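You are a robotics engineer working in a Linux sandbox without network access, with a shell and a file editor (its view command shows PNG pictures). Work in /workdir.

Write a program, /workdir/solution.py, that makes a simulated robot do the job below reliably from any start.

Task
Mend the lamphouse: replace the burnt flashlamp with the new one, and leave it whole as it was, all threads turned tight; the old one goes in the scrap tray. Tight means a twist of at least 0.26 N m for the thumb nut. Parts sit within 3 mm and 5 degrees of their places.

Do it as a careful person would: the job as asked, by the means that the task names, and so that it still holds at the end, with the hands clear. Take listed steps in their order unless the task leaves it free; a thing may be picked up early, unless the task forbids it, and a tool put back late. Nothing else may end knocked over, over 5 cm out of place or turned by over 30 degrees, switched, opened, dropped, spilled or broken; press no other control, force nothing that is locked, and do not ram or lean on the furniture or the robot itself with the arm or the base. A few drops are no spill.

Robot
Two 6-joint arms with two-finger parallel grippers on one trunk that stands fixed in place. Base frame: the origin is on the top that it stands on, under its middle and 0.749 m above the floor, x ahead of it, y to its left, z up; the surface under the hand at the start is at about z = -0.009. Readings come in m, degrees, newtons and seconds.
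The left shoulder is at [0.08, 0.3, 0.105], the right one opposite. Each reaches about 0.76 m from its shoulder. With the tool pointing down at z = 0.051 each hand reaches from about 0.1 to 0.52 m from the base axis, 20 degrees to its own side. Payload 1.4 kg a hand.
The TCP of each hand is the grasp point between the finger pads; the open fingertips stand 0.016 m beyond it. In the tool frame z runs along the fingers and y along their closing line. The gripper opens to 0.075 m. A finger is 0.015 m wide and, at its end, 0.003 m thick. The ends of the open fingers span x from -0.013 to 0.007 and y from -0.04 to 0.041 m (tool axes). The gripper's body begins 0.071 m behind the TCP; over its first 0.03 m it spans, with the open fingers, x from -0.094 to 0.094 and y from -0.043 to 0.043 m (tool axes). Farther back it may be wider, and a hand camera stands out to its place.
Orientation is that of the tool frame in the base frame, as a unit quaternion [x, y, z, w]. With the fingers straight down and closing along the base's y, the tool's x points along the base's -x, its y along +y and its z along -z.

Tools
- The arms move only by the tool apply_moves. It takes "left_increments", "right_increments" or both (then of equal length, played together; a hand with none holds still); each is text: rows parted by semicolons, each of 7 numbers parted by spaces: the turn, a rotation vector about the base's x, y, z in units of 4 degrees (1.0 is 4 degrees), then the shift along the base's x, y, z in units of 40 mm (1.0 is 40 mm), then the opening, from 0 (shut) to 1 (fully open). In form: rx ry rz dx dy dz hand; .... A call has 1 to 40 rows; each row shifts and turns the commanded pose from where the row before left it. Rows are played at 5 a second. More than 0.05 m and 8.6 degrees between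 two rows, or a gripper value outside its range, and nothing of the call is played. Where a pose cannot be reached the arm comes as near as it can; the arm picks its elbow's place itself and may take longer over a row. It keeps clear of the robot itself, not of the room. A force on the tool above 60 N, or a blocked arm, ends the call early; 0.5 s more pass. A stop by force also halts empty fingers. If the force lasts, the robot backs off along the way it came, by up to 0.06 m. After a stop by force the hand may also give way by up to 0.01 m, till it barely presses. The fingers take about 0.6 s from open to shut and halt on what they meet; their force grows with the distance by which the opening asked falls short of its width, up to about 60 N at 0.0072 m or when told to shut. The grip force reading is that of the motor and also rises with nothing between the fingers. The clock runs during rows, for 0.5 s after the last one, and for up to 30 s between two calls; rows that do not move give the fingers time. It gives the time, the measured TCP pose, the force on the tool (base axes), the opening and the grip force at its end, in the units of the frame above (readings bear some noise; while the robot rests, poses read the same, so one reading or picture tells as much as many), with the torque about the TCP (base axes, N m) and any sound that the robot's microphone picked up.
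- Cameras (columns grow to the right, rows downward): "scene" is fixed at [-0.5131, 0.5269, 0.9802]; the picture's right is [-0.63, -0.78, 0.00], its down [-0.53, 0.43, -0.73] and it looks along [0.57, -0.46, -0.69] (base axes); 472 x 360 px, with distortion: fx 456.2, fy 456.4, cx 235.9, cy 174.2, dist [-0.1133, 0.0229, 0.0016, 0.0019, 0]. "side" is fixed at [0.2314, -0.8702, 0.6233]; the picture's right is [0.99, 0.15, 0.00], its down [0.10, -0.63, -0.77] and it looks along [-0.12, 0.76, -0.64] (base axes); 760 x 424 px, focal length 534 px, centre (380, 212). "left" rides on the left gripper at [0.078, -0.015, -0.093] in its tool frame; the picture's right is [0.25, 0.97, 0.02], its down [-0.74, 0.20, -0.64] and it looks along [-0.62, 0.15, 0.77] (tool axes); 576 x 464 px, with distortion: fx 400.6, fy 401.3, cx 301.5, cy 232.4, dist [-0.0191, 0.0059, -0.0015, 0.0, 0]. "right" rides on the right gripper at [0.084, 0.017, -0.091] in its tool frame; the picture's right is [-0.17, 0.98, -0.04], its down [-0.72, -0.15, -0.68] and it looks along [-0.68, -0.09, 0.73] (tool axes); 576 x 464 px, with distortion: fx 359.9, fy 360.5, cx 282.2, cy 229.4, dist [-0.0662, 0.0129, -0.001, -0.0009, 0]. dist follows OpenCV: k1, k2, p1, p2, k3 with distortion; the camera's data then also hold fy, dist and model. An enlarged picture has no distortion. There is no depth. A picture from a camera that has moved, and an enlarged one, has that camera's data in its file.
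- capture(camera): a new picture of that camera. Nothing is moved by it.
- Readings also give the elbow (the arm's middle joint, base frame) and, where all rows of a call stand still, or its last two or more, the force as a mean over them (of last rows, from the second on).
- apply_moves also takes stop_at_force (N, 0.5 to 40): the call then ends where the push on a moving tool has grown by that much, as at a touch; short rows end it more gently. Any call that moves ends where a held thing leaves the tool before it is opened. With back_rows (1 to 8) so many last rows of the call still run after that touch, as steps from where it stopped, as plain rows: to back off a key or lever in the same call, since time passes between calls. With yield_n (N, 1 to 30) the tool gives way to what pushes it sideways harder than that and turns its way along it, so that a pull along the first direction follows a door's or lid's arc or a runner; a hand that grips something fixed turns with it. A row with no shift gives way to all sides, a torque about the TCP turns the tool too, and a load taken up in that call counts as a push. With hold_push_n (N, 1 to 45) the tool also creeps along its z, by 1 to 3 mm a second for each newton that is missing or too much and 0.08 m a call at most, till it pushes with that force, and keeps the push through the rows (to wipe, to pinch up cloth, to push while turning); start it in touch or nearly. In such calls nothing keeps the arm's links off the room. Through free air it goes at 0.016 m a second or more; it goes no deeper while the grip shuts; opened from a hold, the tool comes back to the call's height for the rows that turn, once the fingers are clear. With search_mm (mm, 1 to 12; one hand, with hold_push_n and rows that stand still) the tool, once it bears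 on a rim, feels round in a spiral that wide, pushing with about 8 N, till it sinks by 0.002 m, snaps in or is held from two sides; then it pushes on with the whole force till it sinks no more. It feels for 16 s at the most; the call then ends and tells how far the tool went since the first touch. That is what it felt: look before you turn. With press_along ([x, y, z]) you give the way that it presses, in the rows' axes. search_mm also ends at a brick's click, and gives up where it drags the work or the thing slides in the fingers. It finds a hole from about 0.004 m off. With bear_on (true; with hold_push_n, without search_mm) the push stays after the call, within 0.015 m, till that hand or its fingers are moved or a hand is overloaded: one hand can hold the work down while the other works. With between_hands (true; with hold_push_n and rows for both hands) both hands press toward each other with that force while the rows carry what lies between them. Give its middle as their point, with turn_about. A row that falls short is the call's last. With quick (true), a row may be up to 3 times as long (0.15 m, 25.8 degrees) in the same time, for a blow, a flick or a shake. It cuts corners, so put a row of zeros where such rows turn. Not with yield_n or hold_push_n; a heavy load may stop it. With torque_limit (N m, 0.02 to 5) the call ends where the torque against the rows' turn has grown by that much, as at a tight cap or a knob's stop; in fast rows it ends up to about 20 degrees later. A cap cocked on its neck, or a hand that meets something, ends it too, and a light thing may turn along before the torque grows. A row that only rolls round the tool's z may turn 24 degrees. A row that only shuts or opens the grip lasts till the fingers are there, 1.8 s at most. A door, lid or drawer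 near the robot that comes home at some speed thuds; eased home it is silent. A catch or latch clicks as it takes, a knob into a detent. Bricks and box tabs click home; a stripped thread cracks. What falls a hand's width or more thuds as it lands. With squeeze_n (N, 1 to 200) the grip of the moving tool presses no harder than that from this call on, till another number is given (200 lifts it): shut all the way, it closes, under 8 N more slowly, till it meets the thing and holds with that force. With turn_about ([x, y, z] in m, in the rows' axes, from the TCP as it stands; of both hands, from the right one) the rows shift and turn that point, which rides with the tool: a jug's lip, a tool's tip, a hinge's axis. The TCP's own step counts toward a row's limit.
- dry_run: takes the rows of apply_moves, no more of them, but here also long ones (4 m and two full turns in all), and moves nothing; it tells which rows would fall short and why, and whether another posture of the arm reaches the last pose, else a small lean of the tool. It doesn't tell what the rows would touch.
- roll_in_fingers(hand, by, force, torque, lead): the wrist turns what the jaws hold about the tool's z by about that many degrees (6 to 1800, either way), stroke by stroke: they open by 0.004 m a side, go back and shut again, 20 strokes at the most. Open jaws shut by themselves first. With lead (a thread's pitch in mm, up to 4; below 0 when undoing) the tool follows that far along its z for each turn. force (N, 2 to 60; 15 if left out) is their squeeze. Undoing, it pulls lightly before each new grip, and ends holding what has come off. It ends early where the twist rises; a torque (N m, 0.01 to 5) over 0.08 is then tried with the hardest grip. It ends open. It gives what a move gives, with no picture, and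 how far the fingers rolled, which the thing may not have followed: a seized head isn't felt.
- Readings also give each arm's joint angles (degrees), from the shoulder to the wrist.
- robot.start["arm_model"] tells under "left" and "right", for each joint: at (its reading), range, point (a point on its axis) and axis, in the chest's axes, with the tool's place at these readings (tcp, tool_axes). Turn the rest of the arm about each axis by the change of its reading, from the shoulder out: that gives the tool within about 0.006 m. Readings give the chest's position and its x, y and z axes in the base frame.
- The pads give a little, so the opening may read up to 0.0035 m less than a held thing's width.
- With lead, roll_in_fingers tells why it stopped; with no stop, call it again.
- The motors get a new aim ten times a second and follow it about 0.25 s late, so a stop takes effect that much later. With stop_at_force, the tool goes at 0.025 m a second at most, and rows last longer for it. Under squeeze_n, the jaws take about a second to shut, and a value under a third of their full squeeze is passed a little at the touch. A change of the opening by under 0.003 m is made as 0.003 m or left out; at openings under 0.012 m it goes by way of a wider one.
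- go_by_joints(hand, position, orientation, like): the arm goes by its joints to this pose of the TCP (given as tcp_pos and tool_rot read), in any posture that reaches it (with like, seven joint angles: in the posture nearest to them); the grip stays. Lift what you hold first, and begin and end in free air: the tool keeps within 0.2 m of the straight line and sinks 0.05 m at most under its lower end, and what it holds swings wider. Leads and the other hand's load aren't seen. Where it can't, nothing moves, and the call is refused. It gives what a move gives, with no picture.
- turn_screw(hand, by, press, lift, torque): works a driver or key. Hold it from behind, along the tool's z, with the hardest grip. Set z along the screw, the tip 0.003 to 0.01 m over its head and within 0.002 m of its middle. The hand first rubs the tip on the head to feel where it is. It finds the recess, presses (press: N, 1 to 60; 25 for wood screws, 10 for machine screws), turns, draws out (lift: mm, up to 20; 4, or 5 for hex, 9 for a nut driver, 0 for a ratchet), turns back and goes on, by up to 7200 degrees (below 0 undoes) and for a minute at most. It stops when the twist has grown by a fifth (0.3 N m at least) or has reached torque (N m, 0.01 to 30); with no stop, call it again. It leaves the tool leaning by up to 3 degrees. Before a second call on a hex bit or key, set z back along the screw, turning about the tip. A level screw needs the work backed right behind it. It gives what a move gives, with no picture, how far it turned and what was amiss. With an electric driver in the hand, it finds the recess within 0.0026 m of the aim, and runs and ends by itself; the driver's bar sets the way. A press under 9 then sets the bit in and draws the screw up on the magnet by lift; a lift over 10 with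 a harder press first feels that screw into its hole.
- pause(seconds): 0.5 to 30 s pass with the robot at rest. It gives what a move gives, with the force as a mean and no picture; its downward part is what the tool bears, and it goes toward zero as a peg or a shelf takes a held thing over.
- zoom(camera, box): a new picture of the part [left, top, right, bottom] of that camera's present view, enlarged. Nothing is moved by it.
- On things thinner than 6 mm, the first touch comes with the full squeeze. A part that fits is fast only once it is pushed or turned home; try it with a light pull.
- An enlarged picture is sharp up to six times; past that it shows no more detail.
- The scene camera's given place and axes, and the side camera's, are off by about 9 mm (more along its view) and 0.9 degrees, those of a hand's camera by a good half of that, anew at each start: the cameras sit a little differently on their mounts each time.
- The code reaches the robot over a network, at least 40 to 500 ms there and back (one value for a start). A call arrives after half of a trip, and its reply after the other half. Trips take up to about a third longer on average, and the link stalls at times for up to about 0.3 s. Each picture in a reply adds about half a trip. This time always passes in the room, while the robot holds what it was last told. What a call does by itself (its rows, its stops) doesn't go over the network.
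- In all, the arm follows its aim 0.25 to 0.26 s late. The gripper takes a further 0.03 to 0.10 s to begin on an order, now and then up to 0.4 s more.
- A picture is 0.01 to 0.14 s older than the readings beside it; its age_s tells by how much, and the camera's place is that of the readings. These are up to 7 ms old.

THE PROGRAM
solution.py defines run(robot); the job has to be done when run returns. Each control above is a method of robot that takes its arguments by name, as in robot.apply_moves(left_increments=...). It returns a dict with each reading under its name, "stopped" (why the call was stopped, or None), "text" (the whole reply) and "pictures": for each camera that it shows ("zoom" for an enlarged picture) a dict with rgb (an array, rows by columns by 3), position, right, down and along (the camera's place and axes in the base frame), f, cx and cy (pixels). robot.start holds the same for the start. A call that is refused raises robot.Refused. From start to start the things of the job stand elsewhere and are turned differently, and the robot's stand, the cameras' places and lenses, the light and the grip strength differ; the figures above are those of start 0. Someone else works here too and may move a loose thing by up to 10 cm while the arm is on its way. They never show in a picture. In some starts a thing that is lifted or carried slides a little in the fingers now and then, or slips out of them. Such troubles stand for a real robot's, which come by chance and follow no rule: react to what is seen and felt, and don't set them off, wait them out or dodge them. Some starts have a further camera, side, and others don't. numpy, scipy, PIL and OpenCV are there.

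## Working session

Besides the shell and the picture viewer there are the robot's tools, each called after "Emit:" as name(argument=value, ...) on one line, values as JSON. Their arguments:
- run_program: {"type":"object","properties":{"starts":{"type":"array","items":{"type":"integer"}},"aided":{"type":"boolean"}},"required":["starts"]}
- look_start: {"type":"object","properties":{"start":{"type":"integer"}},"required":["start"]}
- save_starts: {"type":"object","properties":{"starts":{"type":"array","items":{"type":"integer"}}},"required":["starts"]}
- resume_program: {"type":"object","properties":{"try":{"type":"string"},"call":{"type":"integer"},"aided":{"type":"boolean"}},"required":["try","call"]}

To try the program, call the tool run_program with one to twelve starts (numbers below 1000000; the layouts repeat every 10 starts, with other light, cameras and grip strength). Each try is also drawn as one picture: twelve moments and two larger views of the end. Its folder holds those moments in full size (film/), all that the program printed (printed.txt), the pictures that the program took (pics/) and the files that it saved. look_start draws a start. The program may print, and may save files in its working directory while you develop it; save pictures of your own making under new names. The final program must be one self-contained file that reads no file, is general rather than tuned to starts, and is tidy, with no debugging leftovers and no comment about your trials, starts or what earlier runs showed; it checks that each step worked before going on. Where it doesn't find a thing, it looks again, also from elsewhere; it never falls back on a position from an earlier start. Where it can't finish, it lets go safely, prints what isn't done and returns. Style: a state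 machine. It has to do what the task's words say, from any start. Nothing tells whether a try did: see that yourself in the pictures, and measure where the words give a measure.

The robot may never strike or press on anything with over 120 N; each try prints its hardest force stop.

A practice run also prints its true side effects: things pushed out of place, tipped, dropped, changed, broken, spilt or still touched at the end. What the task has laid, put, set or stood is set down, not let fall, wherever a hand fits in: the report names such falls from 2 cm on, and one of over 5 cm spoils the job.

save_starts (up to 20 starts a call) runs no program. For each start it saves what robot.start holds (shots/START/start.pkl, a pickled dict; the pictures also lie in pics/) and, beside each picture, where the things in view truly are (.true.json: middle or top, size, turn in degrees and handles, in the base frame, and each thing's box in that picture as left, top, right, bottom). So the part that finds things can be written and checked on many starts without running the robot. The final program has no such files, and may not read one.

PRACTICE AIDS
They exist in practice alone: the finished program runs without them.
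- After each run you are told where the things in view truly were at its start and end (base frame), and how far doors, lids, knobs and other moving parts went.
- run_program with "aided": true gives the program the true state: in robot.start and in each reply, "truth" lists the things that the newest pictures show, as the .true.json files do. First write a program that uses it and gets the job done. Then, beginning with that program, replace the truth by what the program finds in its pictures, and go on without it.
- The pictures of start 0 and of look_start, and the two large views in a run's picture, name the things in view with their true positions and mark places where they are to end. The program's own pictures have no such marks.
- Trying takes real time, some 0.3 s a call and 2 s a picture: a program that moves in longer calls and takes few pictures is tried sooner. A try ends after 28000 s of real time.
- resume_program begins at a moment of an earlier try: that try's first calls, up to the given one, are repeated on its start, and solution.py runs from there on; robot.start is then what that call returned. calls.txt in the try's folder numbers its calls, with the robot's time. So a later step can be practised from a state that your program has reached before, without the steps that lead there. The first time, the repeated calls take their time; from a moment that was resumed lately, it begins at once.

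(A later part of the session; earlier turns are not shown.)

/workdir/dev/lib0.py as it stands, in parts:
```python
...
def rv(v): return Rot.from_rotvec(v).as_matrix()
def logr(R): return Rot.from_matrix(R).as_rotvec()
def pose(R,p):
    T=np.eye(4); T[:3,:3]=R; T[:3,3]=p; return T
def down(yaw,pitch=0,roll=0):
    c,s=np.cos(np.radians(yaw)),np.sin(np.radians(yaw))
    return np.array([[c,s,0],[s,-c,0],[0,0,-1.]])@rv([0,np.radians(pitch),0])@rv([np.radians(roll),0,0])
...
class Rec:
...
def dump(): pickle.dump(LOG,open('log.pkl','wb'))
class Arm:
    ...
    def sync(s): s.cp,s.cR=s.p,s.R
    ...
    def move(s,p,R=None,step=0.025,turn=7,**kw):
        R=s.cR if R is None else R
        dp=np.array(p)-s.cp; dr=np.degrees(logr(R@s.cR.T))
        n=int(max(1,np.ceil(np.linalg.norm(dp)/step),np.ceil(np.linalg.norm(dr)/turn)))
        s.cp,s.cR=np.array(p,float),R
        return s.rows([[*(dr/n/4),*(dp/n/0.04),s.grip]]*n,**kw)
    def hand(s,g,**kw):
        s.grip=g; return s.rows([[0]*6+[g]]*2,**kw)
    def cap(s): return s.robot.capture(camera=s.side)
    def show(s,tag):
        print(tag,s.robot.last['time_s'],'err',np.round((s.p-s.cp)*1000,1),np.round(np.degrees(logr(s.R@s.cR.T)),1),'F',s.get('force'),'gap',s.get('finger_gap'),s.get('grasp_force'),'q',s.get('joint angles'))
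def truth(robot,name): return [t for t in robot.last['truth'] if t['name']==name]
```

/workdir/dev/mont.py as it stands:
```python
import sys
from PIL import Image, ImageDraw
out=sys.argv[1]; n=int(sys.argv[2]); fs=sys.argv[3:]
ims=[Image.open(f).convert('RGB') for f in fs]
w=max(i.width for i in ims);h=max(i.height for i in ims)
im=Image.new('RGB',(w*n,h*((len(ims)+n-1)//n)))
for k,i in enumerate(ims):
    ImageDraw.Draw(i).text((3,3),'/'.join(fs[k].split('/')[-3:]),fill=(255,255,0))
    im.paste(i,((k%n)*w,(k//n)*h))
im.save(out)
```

View /workdir/view/m.png

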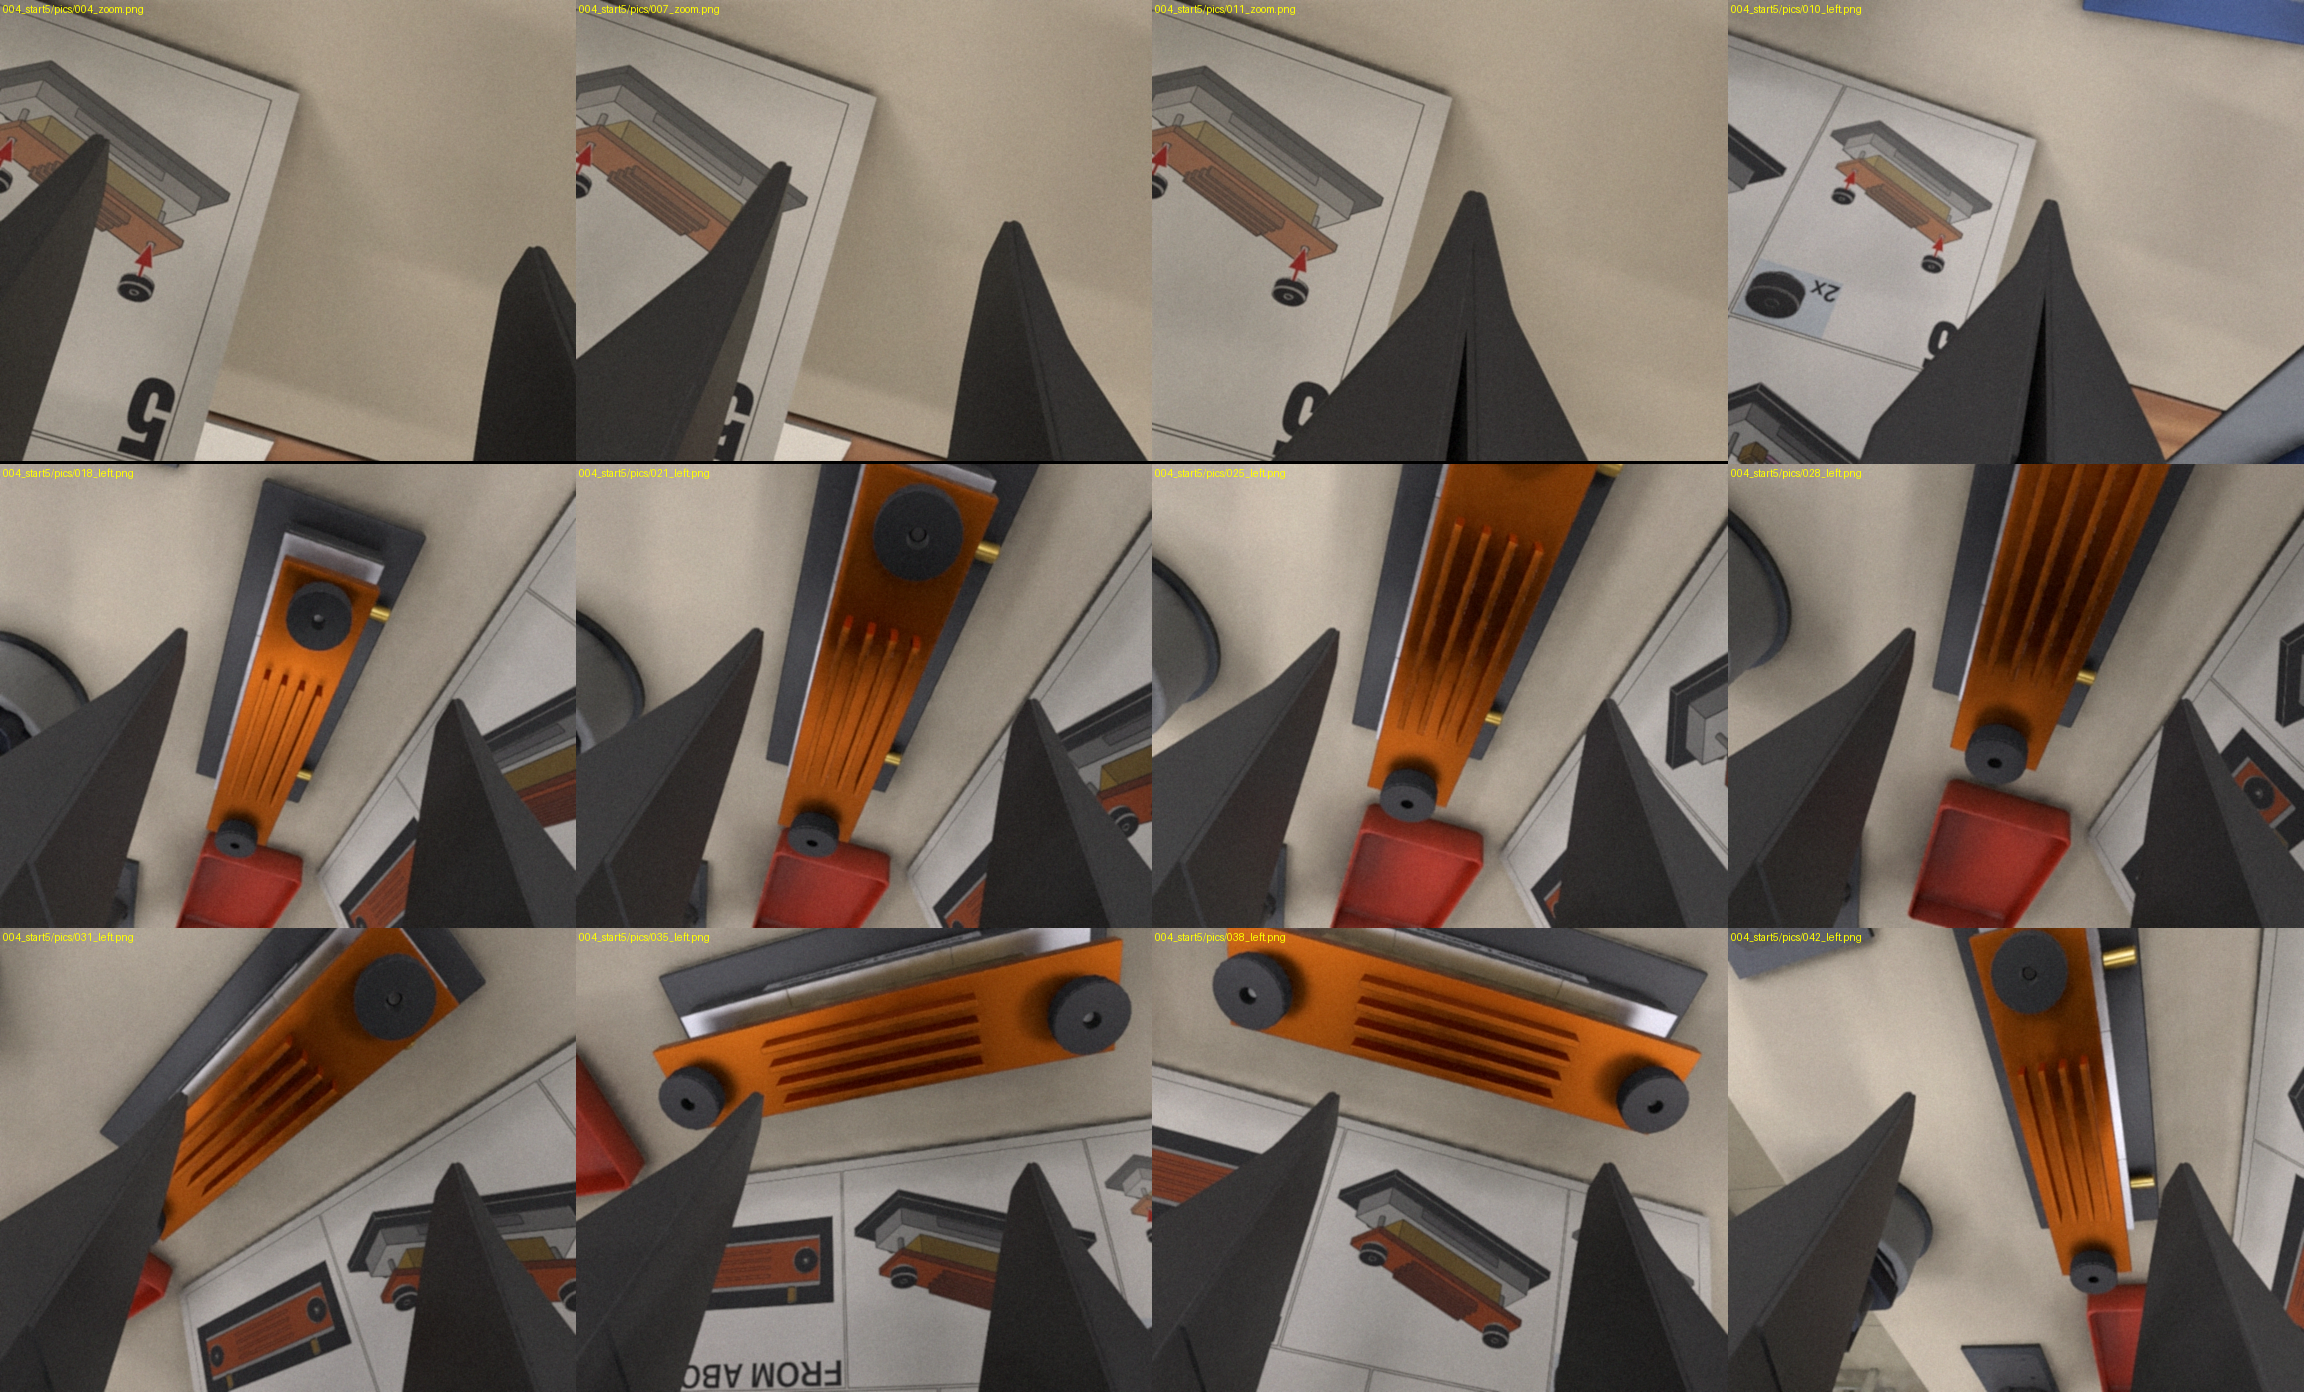

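```bash
cd /workdir; cat >> dev/lib0.py <<'E'
def proj(p,X):
    d=np.array(X)-p['position']; z=d@p['along']
    return p['cx']+p['f']*(d@p['right'])/z, p['cy']+p['f']*(d@p['down'])/z, p['f']/z
def zoomat(robot,cam,X,half):
    u,v,k=proj(robot.start['pictures'][cam],X); h=half*k
    return robot.zoom(camera=cam,box=[int(max(0,u-h)),int(max(0,v-h)),int(u+h),int(v+h)])
def settle(a,p,R,n=2,**kw):
    a.move(p,R,**kw)
    for i in range(n):
        a.move(a.cp+(np.array(p)-a.p),R@a.R.T@a.cR)
E
cat > dev/e2.py <<'E'
def run(robot):
    robot=Rec(robot)
    def tr(n):
        robot.capture(camera='side'); print('  ',[(t['centre'],t['yaw'],t['tilt']) for t in truth(robot,n)])
    def txt(r): print('  TXT',r['stopped'],'|',{k:v for k,v in r.items() if not k.startswith(('left_','right_','chest','truth','text','pictures','stopped'))},[l for l in r['text'].split('\n') if not l.startswith(('left_','right_','chest'))])
    try:
        b=truth(robot,'lamphouse body')[0]; c=np.array(b['centre']); z0=b['foot_top_z'][0]; c[2]=z0; s=b['size'][0]/0.23
        a=Arm(robot,'left'); yaw=b['yaw']+180; Z=np.array([0,0,1.])
        u=np.array([np.cos(np.radians(yaw)),np.sin(np.radians(yaw)),0])
        nuts=truth(robot,'thumb nut')
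        a.move([0.25,0.3,0.15],down(180))
        for n,spot in zip(nuts,([0.16,0.245],[0.23,0.245])):
            p=np.array(n['centre']); p[2]=n['foot_top_z'][0]+0.019
            R=down(np.degrees(np.arctan2(0.3-p[1],0.06-p[0])))
            a.grip=0.65
            settle(a,p+0.03*Z,R); settle(a,p,R,step=0.008); a.show('at'); a.cap(); zoomat(robot,'side',p,0.05); zoomat(robot,'scene',p,0.05)
            a.hand(0); a.show('grip'); a.cap()
            for k in range(5):
                r=robot.roll_in_fingers(hand='left',by=-360,force=40,lead=-2); a.sync(); txt(r); a.show('rolled'); tr('thumb nut')
                if 'off' in r['text']: break
            a.hand(0); a.cap(); a.move(a.cp+0.03*Z,step=0.005); a.show('lift'); tr('thumb nut'); a.cap();zoomat(robot,'side',p,0.05)
            R=down(150)
            a.move([*spot,0.12],R); a.move([*spot,z0+0.035],R); 
            r=a.move([*spot,z0+0.005],R,step=0.003,stop_at_force=5); txt(r); a.show('down'); a.hand(0.65); a.move([*spot,0.13],R); tr('thumb nut')
    finally: dump()
E
cat dev/lib0.py dev/e2.py > solution.py
```

```text
(no output)
```

Emit:
run_program(starts=[5], aided=true)

```text
start 5: the program ran to its end; ended at 276 s after 67 calls; force stops 0; side effects: none; picture: runs/005_start5/film.png
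truly, at the start (base frame, m): lamphouse body middle [0.186, 0.088, 0.034], turned -91.0 degrees; new flashlamp middle [0.187, 0.361, 0.015], turned 99.0 degrees; reflector hood middle [0.186, 0.088, 0.041], turned -91.0 degrees; clamp plate middle [0.186, 0.089, 0.063], turned -91.0 degrees; thumb nut middle [0.188, 0.169, 0.069], turned -91.0 degrees; thumb nut middle [0.185, 0.008, 0.07], turned 151.0 degrees; scrap top [0.206, -0.189, 0.0], turned -92.0 degrees; lamp cradle middle [0.187, 0.361, 0.005], turned -81.0 degrees; scrap tray middle [0.206, -0.189, 0.01], turned -92.0 degrees; leaflet middle [0.378, 0.084, 0.128], turned -92.0 degrees; leaflet middle [0.579, 0.13, 0.128], turned 88.0 degrees; white tray middle [0.765, -0.458, 0.011], turned 88.0 degrees
truly, at the end (base frame, m): lamphouse body middle [0.172, 0.169, 0.034], turned -86.0 degrees; new flashlamp middle [0.187, 0.361, 0.015], turned 99.0 degrees; reflector hood middle [0.173, 0.169, 0.041], turned -86.0 degrees; clamp plate middle [0.172, 0.168, 0.063], turned -86.0 degrees; thumb nut middle [0.166, 0.249, 0.074], turned -96.0 degrees; thumb nut middle [0.178, 0.089, 0.07], turned 156.0 degrees; scrap top [0.206, -0.189, 0.0], turned -92.0 degrees; lamp cradle middle [0.187, 0.361, 0.005], turned -81.0 degrees; leaflet middle [0.384, 0.086, 0.128], turned -94.0 degrees; scrap tray middle [0.206, -0.189, 0.01], turned -92.0 degrees; leaflet middle [0.582, 0.13, 0.128], turned 87.0 degrees; white tray middle [0.765, -0.458, 0.011], turned 88.0 degrees
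 'fingers rolled: 0.0', 'strokes: 0', 'stopped: the jaws are shut, and hold nothing']
rolled 256.4 err [0. 0. 0.] [0. 0. 0.] F [0.1, -0.1, 0.4] gap 0.0 44.9 q [66.8, 20.0, 0.0, 90.8, 69.2, 90.0, 0.0]
   [([0.166, 0.249, 0.074], -96.0, 0), ([0.178, 0.089, 0.07], 156.0, 0)]
  TXT the jaws are shut, and hold nothing | {'time_s': 258.5, 'fingers rolled': 0.0, 'strokes': 0} ['time_s: 258.5', 'fingers rolled: 0.0', 'strokes: 0', 'stopped: the jaws are shut, and hold nothing']
rolled 258.5 err [0. 0. 0.] [0. 0. 0.] F [0.9, -0.7, 0.9] gap 0.0 45.0 q [66.8, 20.0, 0.0, 90.8, 69.2, 90.0, 0.0]
   [([0.166, 0.249, 0.074], -96.0, 0), ([0.178, 0.089, 0.07], 156.0, 0)]
  TXT the jaws are shut, and hold nothing | {'time_s': 260.7, 'fingers rolled': 0.0, 'strokes': 0} ['time_s: 260.7', 'fingers rolled: 0.0', 'strokes: 0', 'stopped: the jaws are shut, and hold nothing']
rolled 260.7 err [0. 0. 0.] [0. 0. 0.] F [0.1, -0.3, 0.2] gap 0.0 45.5 q [66.8, 20.0, 0.0, 90.8, 69.2, 90.0, 0.0]
   [([0.166, 0.249, 0.074], -96.0, 0), ([0.178, 0.089, 0.07], 156.0, 0)]
  TXT the jaws are shut, and hold nothing | {'time_s': 262.9, 'fingers rolled': 0.0, 'strokes': 0} ['time_s: 262.9', 'fingers rolled: 0.0', 'strokes: 0', 'stopped: the jaws are shut, and hold nothing']
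rolled 262.9 err [0. 0. 0.] [0. 0. 0.] F [0.7, -1.0, -0.1] gap 0.0 44.9 q [66.8, 20.0, 0.0, 90.8, 69.2, 90.0, 0.0]
   [([0.166, 0.249, 0.074], -96.0, 0), ([0.178, 0.089, 0.07], 156.0, 0)]
lift 265.8 err [-0.9  1.8 -2.9] [ 0.8  0.3 -0.1] F [-0.4, 0.4, -1.8] gap 0.0 45.5 q [66.9, 19.9, 0.0, 84.9, 76.1, 90.0, 0.0]
   [([0.166, 0.249, 0.074], -96.0, 0), ([0.178, 0.089, 0.07], 156.0, 0)]
STOP stopped in row 10 (left hand): the force on the tool changed by as much as was asked; the commanded pose now lies on the row's line, as far along as the tool got
  TXT stopped in row 10 (left hand): the force on the tool changed by as much as was asked; the commanded pose now lies on the row's line, as far along as the tool got | {'time_s': 272.6, "left joints allow a turn about the tool's z of": [110.0, -140.0]} ['time_s: 272.6', "left joints allow a turn about the tool's z of: [110.0, -140.0]", "stopped in row 10 (left hand): the force on the tool changed by as much as was asked; the commanded pose now lies on the row's line, as far along as the tool got"]
down 272.6 err [0. 0. 0.] [0. 0. 0.] F [0.2, -0.3, -0.4] gap 0.0 45.6 q [20.2, -5.4, 0.0, 136.2, 49.1, 90.2, -10.4]
   [([0.166, 0.249, 0.074], -96.0, 0), ([0.178, 0.089, 0.07], 156.0, 0)]
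```

```bash
cd /workdir; cat runs/005_start5/printed.txt | cut -c1-600 | head -40; ls runs/005_start5/pics/*.png | xargs -n1 basename | tr '\n' ' '
```

```text
at 7.8 err [1.2 0.9 1.2] [ 0.1 -0.2  0. ] F [0.2, 0.2, 0.9] gap 0.049 0.1 q [45.6, -8.5, 0.0, 123.0, 66.0, 90.0, 0.1]
grip 9.2 err [-2.3 -2.5  1.2] [-1.   0.9  0.1] F [-0.1, -1.3, 3.4] gap 0.0245 59.5 q [45.7, -8.6, 0.0, 123.1, 65.9, 88.6, 0.3]
  TXT None | {'time_s': 70.7, 'fingers rolled': -360.0, 'strokes': 4} ['time_s: 70.7', 'fingers rolled: -360.0', 'strokes: 4']
rolled 70.7 err [0. 0. 0.] [0. 0. 0.] F [-0.2, 0.3, -0.3] gap 0.0749 0.1 q [49.0, -7.9, 0.0, 121.5, 66.5, 90.9, -1.8]
   [([0.188, 0.169, 0.07], -99.0, 0), ([0.185, 0.009, 0.07], 151.0, 0)]
  TXT None | {'time_s': 111.8, 'fingers rolled': -360.0, 'strokes': 4} ['time_s: 111.8', 'fingers rolled: -360.0', 'strokes: 4']
rolled 111.8 err [0. 0. 0.] [0. 0. 0.] F [-0.4, 0.3, -0.3] gap 0.0382 0.0 q [49.9, -8.7, 0.0, 121.8, 66.6, 91.5, -3.6]
   [([0.188, 0.169, 0.071], -103.0, 0), ([0.185, 0.009, 0.07], 151.0, 0)]
  TXT None | {'time_s': 151.9, 'fingers rolled': -360.0, 'strokes': 4} ['time_s: 151.9', 'fingers rolled: -360.0', 'strokes: 4']
rolled 151.9 err [0. 0. 0.] [0. 0. 0.] F [-0.2, 0.1, -0.2] gap 0.0382 0.1 q [51.0, -8.8, 0.0, 121.5, 67.1, 91.9, -5.0]
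   [([0.187, 0.169, 0.072], -106.0, 0), ([0.185, 0.009, 0.07], 151.0, 0)]
  TXT None | {'time_s': 193.1, 'fingers rolled': -360.0, 'strokes': 4} ['time_s: 193.1', 'fingers rolled: -360.0', 'strokes: 4']
rolled 193.1 err [0. 0. 0.] [0. 0. 0.] F [0.2, -0.5, -0.1] gap 0.0382 0.1 q [52.0, -9.1, 0.0, 121.3, 67.4, 92.6, -7.1]
   [([0.187, 0.169, 0.073], -114.0, 0), ([0.185, 0.009, 0.07], 151.0, 0)]
  TXT None | {'time_s': 233.4, 'fingers rolled': -360.0, 'strokes': 4} ['time_s: 233.4', 'fingers rolled: -360.0', 'strokes: 4']
rolled 233.4 err [0. 0. 0.] [0. 0. 0.] F [0.6, 1.4, 0.1] gap 0.0382 0.0 q [53.0, -9.3, 0.0, 121.0, 67.9, 93.1, -9.2]
   [([0.187, 0.169, 0.074], -128.0, 0), ([0.185, 0.009, 0.07], 151.0, 0)]
lift 236.5 err [  1.7  -4.3 -17.4] [-0.3  0.4 -0.1] F [-0.3, 0.0, -13.9] gap 0.0227 59.0 q [53.1, -8.6, 0.0, 117.6, 70.8, 92.6, -9.2]
   [([0.189, 0.164, 0.085], -128.0, 4), ([0.185, 0.004, 0.071], 151.0, 4)]
  TXT None | {'time_s': 240.6, 'left hand out of reach, approached as far as the arm can': "row 3 (row 3: the arm would meet the robot's body; short by 0.003 m and 0.0 degrees)", "left joints allow a turn about the tool's z of": [0.0, -130.0]} ['time_s: 240.6', "left hand out of reach, approached as far as the arm can: row 3 (row 3: the arm would meet the robot's body; short by 0.003 m and 0.0 degrees)", "left joints allow a turn about the tool's z of: [0.0, -130.0]"]
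down 240.6 err [ 4.   1.1 90.6] [ 0.5 -0.7 -0.3] F [1.2, 0.8, -1.7] gap 0.0227 59.2 q [29.0, -25.3, 0.0, 131.6, 73.2, 90.8, -1.3]
   [([0.166, 0.249, 0.074], -96.0, 0), ([0.178, 0.089, 0.07], 156.0, 0)]
at 250.4 err [-0.2 -1.  24.1] [-0.2 -0.   0.2] F [0.5, 1.3, 0.4] gap 0.0486 0.1 q [66.9, 20.1, 0.0, 90.8, 69.2, 89.9, 0.0]
grip 252.1 err [ 0.2 -0.8 24.2] [-0.2 -0.   0.4] F [0.2, -0.3, -0.2] gap 0.0 45.5 q [66.8, 20.0, 0.0, 90.8, 69.2, 90.0, 0.0]
  TXT the jaws are shut, and hold nothing | {'time_s': 254.2, 'fingers rolled': 0.0, 'strokes': 0} ['time_s: 254.2', 'fingers rolled: 0.0', 'strokes: 0', 'stopped: the jaws are shut, and hold nothing']
rolled 254.2 err [0. 0. 0.] [0. 0. 0.] F [0.1, 0.7, 0.0] gap 0.0 45.2 q [66.8, 20.0, 0.0, 90.8, 69.2, 90.0, 0.0]
   [([0.166, 0.249, 0.074], -96.0, 0), ([0.178, 0.089, 0.07], 156.0, 0)]
  TXT the jaws are shut, and hold nothing | {'time_s': 256.4, 'fingers rolled': 0.0, 'strokes': 0} ['time_s: 256.4', 'fingers rolled: 0.0', 'strokes: 0', 'stopped: the jaws are shut, and hold nothing']
rolled 256.4 err [0. 0. 0.] [0. 0. 0.] F [0.1, -0.1, 0.4] gap 0.0 44.9 q [66.8, 20.0, 0.0, 90.8, 69.2, 90.0, 0.0]
   [([0.166, 0.249, 0.074], -96.0, 0), ([0.178, 0.089, 0.07], 156.0, 0)]
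  TXT the jaws are shut, and hold nothing | {'time_s': 258.5, 'fingers rolled': 0.0, 'strokes': 0} ['time_s: 258.5', 'fingers rolled: 0.0', 'strokes: 0', 'stopped: the jaws are shut, and hold nothing']
rolled 258.5 err [0. 0. 0.] [0. 0. 0.] F [0.9, -0.7, 0.9] gap 0.0 45.0 q [66.8, 20.0, 0.0, 90.8, 69.2, 90.0, 0.0]
   [([0.166, 0.249, 0.074], -96.0, 0), ([0.178, 0.089, 0.07], 156.0, 0)]
  TXT the jaws are shut, and hold nothing | {'time_s': 260.7, 'fingers rolled': 0.0, 'strokes': 0} ['time_s: 260.7', 'fingers rolled: 0.0', 'strokes: 0', 'stopped: the jaws are shut, and hold nothing']
rolled 260.7 err [0. 0. 0.] [0. 0. 0.] F [0.1, -0.3, 0.2] gap 0.0 45.5 q [66.8, 20.0, 0.0, 90.8, 69.2, 90.0, 0.0]
   [([0.166, 0.249, 0.074], -96.0, 0), ([0.178, 0.089, 0.07], 156.0, 0)]
  TXT the jaws are shut, and hold nothing | {'time_s': 262.9, 'fingers rolled': 0.0, 'strokes': 0} ['time_s: 262.9', 'fingers rolled: 0.0', 'strokes: 0', 'stopped: the jaws are shut, and hold nothing']
rolled 262.9 err [0. 0. 0.] [0. 0. 0.] F [0.7, -1.0, -0.1] gap 0.0 44.9 q [66.8, 20.0, 0.0, 90.8, 69.2, 90.0, 0.0]
   [([0.166, 0.249, 0.074], -96.0, 0), ([0.178, 0.089, 0.07], 156.0, 0)]
lift 265.8 err [-0.9  1.8 -2.9] [ 0.8  0.3 -0.1] F [-0.4, 0.4, -1.8] gap 0.0 45.5 q [66.9, 19.9, 0.0, 84.9, 76.1, 90.0, 0.0]
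000_left.png 000_right.png 000_scene.png 000_side.png 009_left.png 010_zoom.png 011_zoom.png 013_left.png 016_side.png 019_side.png 022_side.png 025_side.png 028_side.png 030_left.png 032_side.png 033_left.png 034_zoom.png 040_side.png 048_left.png 049_zoom.png 050_zoom.png 052_left.png 054_side.png 056_side.png 058_side.png 061_side.png 063_side.png 065_left.png 067_side.png 068_left.png 069_zoom.png 076_side.png 
```

```bash
cd /workdir
P=runs/005_start5/pics; python3 dev/mont.py view/m.png 3 $P/009_left.png $P/010_zoom.png $P/011_zoom.png $P/013_left.png $P/034_zoom.png runs/002_start2/pics/008_zoom.png
```

```text
(no output)
```

View /workdir/view/m.png

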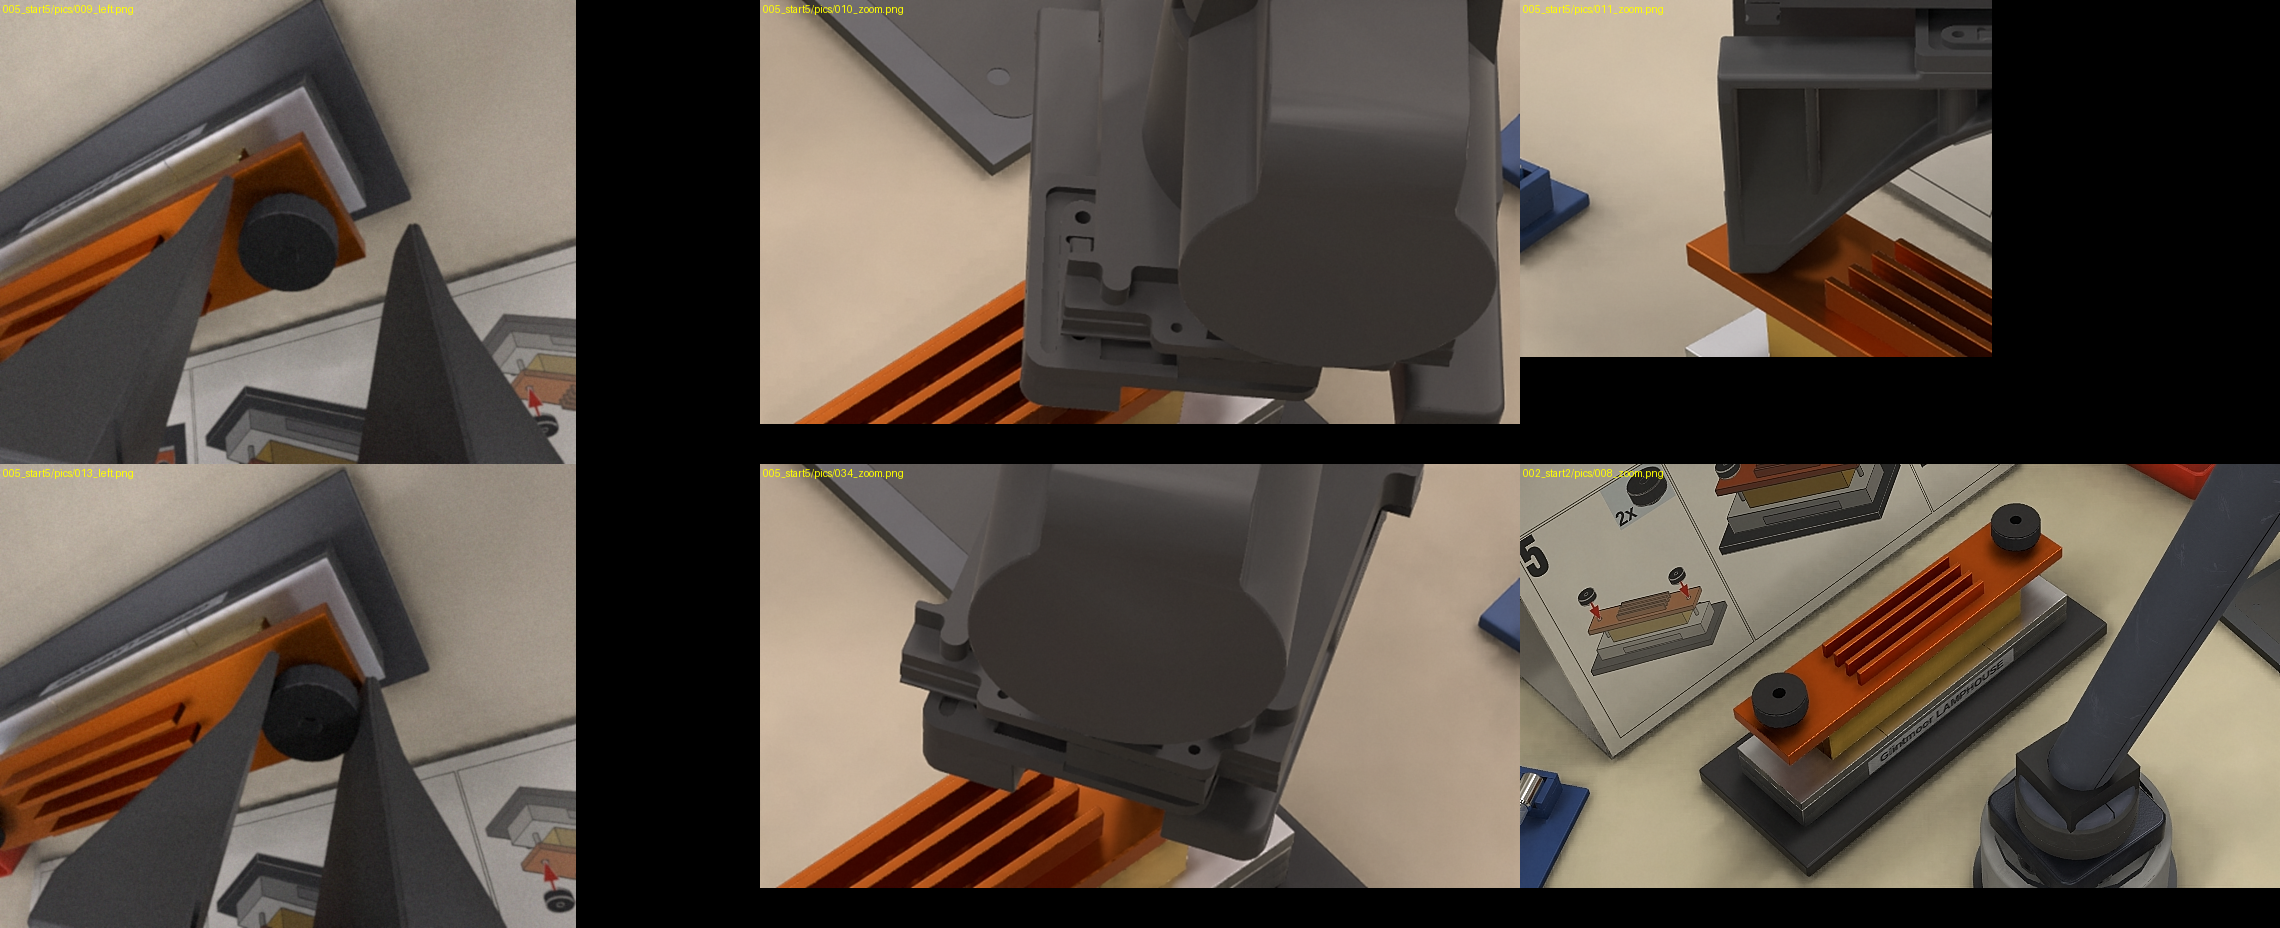

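```bash
cd /workdir; ls dev runs; cat > dev/fk_check.py <<'E'
import pickle,numpy as np,sys
sys.path.insert(0,'dev')
from lib0 import *
L=pickle.load(open('runs/004_start5/log.pkl','rb'))
st=L[0][2]; m=st['arm_model']['left']
def fk(q):
    T=np.eye(4)
    for i in range(7):
        a=np.array(m['axis'][i]); 
        if not a.any(): continue
        a=a/np.linalg.norm(a); p=np.array(m['point'][i]); R=rv(a*np.radians(q[i]-m['at'][i]))
        T=T@pose(R,p-R@p)
    T=T@pose(np.array(m['tool_axes']).T,m['tcp']); T[2,3]+=0.105
    return T
for n,k,r in L:
    if n=='pause':
        T=fk(r['left_joint angles']); R=Rot.from_quat(r['left_tool_rot']).as_matrix()
        print(np.round((T[:3,3]-r['left_tcp_pos'])*1000,1),np.round(np.degrees(logr(T[:3,:3]@R.T)),2),end=' ')
        last=r
    if n=='capture' and 'last' in dir():
        p=r['pictures']['left']; C=np.array([p['right'],p['down'],p['along']]).T
        print(np.round(R.T@(p['position']-last['left_tcp_pos'])*1000,1),np.round(np.degrees(logr(R.T@C)),2),p['age_s'])
for n,k,r in L[:8]:
    for c,p in r['pictures'].items(): print(n,k,c,{a:b for a,b in p.items() if a in('f','cx','cy','fy','dist')},p['rgb'].shape)
E
python3 dev/fk_check.py; python3 - <<'E'
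import pickle,numpy as np
from scipy.spatial.transform import Rotation as Rot
for s in range(20):
    d=pickle.load(open(f'/workdir/shots/{s}/start.pkl','rb'))
    o=''
    for h in('left','right'):
        p=d['pictures'][h];R=Rot.from_quat(d[h+'_tool_rot']).as_matrix()
        o+=f"{np.round(R.T@(p['position']-d[h+'_tcp_pos'])*1000)} {np.round(R.T@p['along'],2)} f{p['f']:.0f} {p['rgb'].shape[:2]} "
    print(s,o)
E
```

```text
dev:
e1.py
e2.py
lib0.py
mont.py
summ.py

runs:
002_start2
003_start1
004_start0
004_start3
004_start5
005_start5
[ 0.   0.1 -0.3] [ 0.03  0.05 -0.03] [ 77.1 -17.4 -90.4] [-29.29 -30.96  71.83] 0.018
[-0.1  0.  -0.2] [ 0.09 -0.06  0.04] [ 76.7 -17.7 -90.4] [-29.33 -30.79  71.72] 0.044
[ 0.4  0.  -0.3] [ 0.12 -0.04  0.04] [ 76.8 -17.3 -90.7] [-29.28 -30.84  71.78] 0.047
[ 0.1 -0.3  0.1] [-0.11  0.02  0.04] [ 76.9 -17.6 -90.5] [-29.31 -30.9   71.72] 0.017
[-0.3 -0.1  0.1] [ 0.01 -0.01  0.06] [ 76.7 -17.8 -90.4] [-29.3  -30.84  71.74] 0.028
[ 0.3  0.2 -0.1] [ 0.03 -0.03 -0.03] [ 76.9 -17.3 -90.5] [-29.25 -30.93  71.75] 0.039
[-0.3  0.1 -0.1] [0.11 0.04 0.02] [ 77.2 -17.5 -90.7] [-29.23 -30.9   71.72] 0.03
[ 0.2 -0.1  0.1] [ 0.02 -0.01  0.02] [ 77.  -17.7 -90.8] [-29.31 -30.85  71.75] 0.023
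[-0.1 -0.1 -0.2] [-0.02 -0.1   0.02] [ 76.9 -17.7 -90.3] [-29.38 -30.8   71.75] 0.024
[ 0.5 -0.2  0.4] [-0.09 -0.11 -0.  ] [ 76.9 -17.3 -90.5] [-29.3  -30.92  71.77] 0.036
[-0.   0.1 -0.1] [-0.04  0.06  0.07] [ 77.3 -17.6 -90.3] [-29.32 -30.94  71.8 ] 0.048
[-0.4  0.2 -0.2] [-0.    0.03 -0.09] [ 77.2 -17.7 -90.5] [-29.31 -30.95  71.86] 0.04
[ 0.2  0.2 -0.2] [0.09 0.01 0.06] [ 76.9 -17.4 -90.4] [-29.26 -30.88  71.78] 0.043
start {} scene {'f': 418.4, 'cx': 231.9, 'cy': 174.1, 'fy': 418.8, 'dist': array([-0.0969,  0.0121, -0.001 , -0.0001,  0.    ])} (360, 472, 3)
start {} right {'f': 380.0, 'cx': 305.3, 'cy': 230.6, 'fy': 379.3, 'dist': array([-0.0265,  0.0097,  0.001 , -0.0008,  0.    ])} (464, 576, 3)
start {} left {'f': 438.6, 'cx': 288.3, 'cy': 242.9, 'fy': 438.2, 'dist': array([-0.0659,  0.0328, -0.0006, -0.0003,  0.    ])} (464, 576, 3)
start {} side {'f': 582.5, 'cx': 380.0, 'cy': 212.0} (424, 760, 3)
capture {'camera': 'left'} left {'f': 438.6, 'cx': 288.3, 'cy': 242.9, 'fy': 438.2, 'dist': array([-0.0659,  0.0328, -0.0006, -0.0003,  0.    ])} (464, 576, 3)
zoom {'camera': 'left', 'box': [120, 80, 480, 370]} zoom {'f': 684.0, 'cx': 268.9, 'cy': 258.9} (461, 576, 3)
capture {'camera': 'left'} left {'f': 438.6, 'cx': 288.3, 'cy': 242.9, 'fy': 438.2, 'dist': array([-0.0659,  0.0328, -0.0006, -0.0003,  0.    ])} (464, 576, 3)
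zoom {'camera': 'left', 'box': [120, 80, 480, 370]} zoom {'f': 684.0, 'cx': 268.9, 'cy': 258.9} (461, 576, 3)
0 [ 78. -15. -92.] [-0.62  0.15  0.77] f401 (464, 576) [ 84.  18. -90.] [-0.68 -0.09  0.73] f360 (464, 576) 
1 [ 76. -19. -94.] [-0.62  0.07  0.78] f357 (464, 576) [ 76.  11. -90.] [-0.61 -0.15  0.78] f423 (464, 576) 
2 [ 81. -22. -89.] [-0.59  0.19  0.78] f374 (464, 576) [ 82.  21. -93.] [-0.6  -0.16  0.78] f368 (464, 576) 
3 [ 76. -11. -90.] [-0.62  0.17  0.76] f354 (464, 576) [ 83.  23. -90.] [-0.6  -0.09  0.79] f415 (464, 576) 
4 [ 78. -11. -94.] [-0.65  0.15  0.74] f366 (464, 576) [ 79.  12. -91.] [-0.61 -0.15  0.77] f370 (464, 576) 
5 [ 77. -17. -91.] [-0.63  0.06  0.77] f439 (464, 576) [ 84.  24. -93.] [-0.62 -0.12  0.78] f380 (464, 576) 
6 [ 80. -22. -93.] [-0.65  0.2   0.73] f360 (464, 576) [ 81.  20. -89.] [-0.67 -0.07  0.74] f348 (464, 576) 
7 [ 84. -19. -92.] [-0.68  0.13  0.72] f367 (464, 576) [ 75.  18. -90.] [-0.68 -0.13  0.72] f384 (464, 576) 
8 [ 80. -12. -92.] [-0.67  0.16  0.73] f404 (464, 576) [ 83.  18. -90.] [-0.6  -0.09  0.79] f368 (464, 576) 
9 [ 82. -21. -92.] [-0.64  0.15  0.76] f373 (464, 576) [ 85.  21. -93.] [-0.58 -0.18  0.79] f381 (464, 576) 
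10 [ 82. -20. -94.] [-0.7   0.13  0.7 ] f355 (464, 576) [ 80.  21. -91.] [-0.66 -0.19  0.73] f389 (464, 576) 
11 [ 76. -15. -89.] [-0.58  0.19  0.79] f333 (464, 576) [ 88.  12. -94.] [-0.69 -0.19  0.7 ] f360 (464, 576) 
12 [ 81. -17. -95.] [-0.58  0.17  0.8 ] f407 (464, 576) [ 80.  12. -93.] [-0.62 -0.11  0.78] f351 (464, 576) 
13 [ 79. -20. -92.] [-0.6   0.09  0.8 ] f405 (464, 576) [ 75.  11. -88.] [-0.68 -0.2   0.7 ] f428 (464, 576) 
14 [ 75. -13. -91.] [-0.66  0.16  0.73] f379 (464, 576) [ 82.  13. -91.] [-0.7 -0.1  0.7] f386 (464, 576) 
15 [ 86. -13. -93.] [-0.66  0.08  0.74] f406 (464, 576) [ 83.  16. -90.] [-0.63 -0.12  0.76] f374 (464, 576) 
16 [ 82. -18. -95.] [-0.65  0.08  0.76] f405 (464, 576) [ 79.  15. -90.] [-0.68 -0.08  0.73] f342 (464, 576) 
17 [ 76. -19. -93.] [-0.66  0.13  0.74] f366 (464, 576) [ 76.  16. -92.] [-0.7  -0.08  0.71] f447 (464, 576) 
18 [ 80. -22. -90.] [-0.64  0.12  0.76] f357 (464, 576) [ 77.  13. -91.] [-0.69 -0.21  0.7 ] f385 (464, 576) 
19 [ 83. -16. -92.] [-0.66  0.15  0.73] f364 (464, 576) [ 79.  22. -94.] [-0.71 -0.12  0.7 ] f368 (464, 576) 
```

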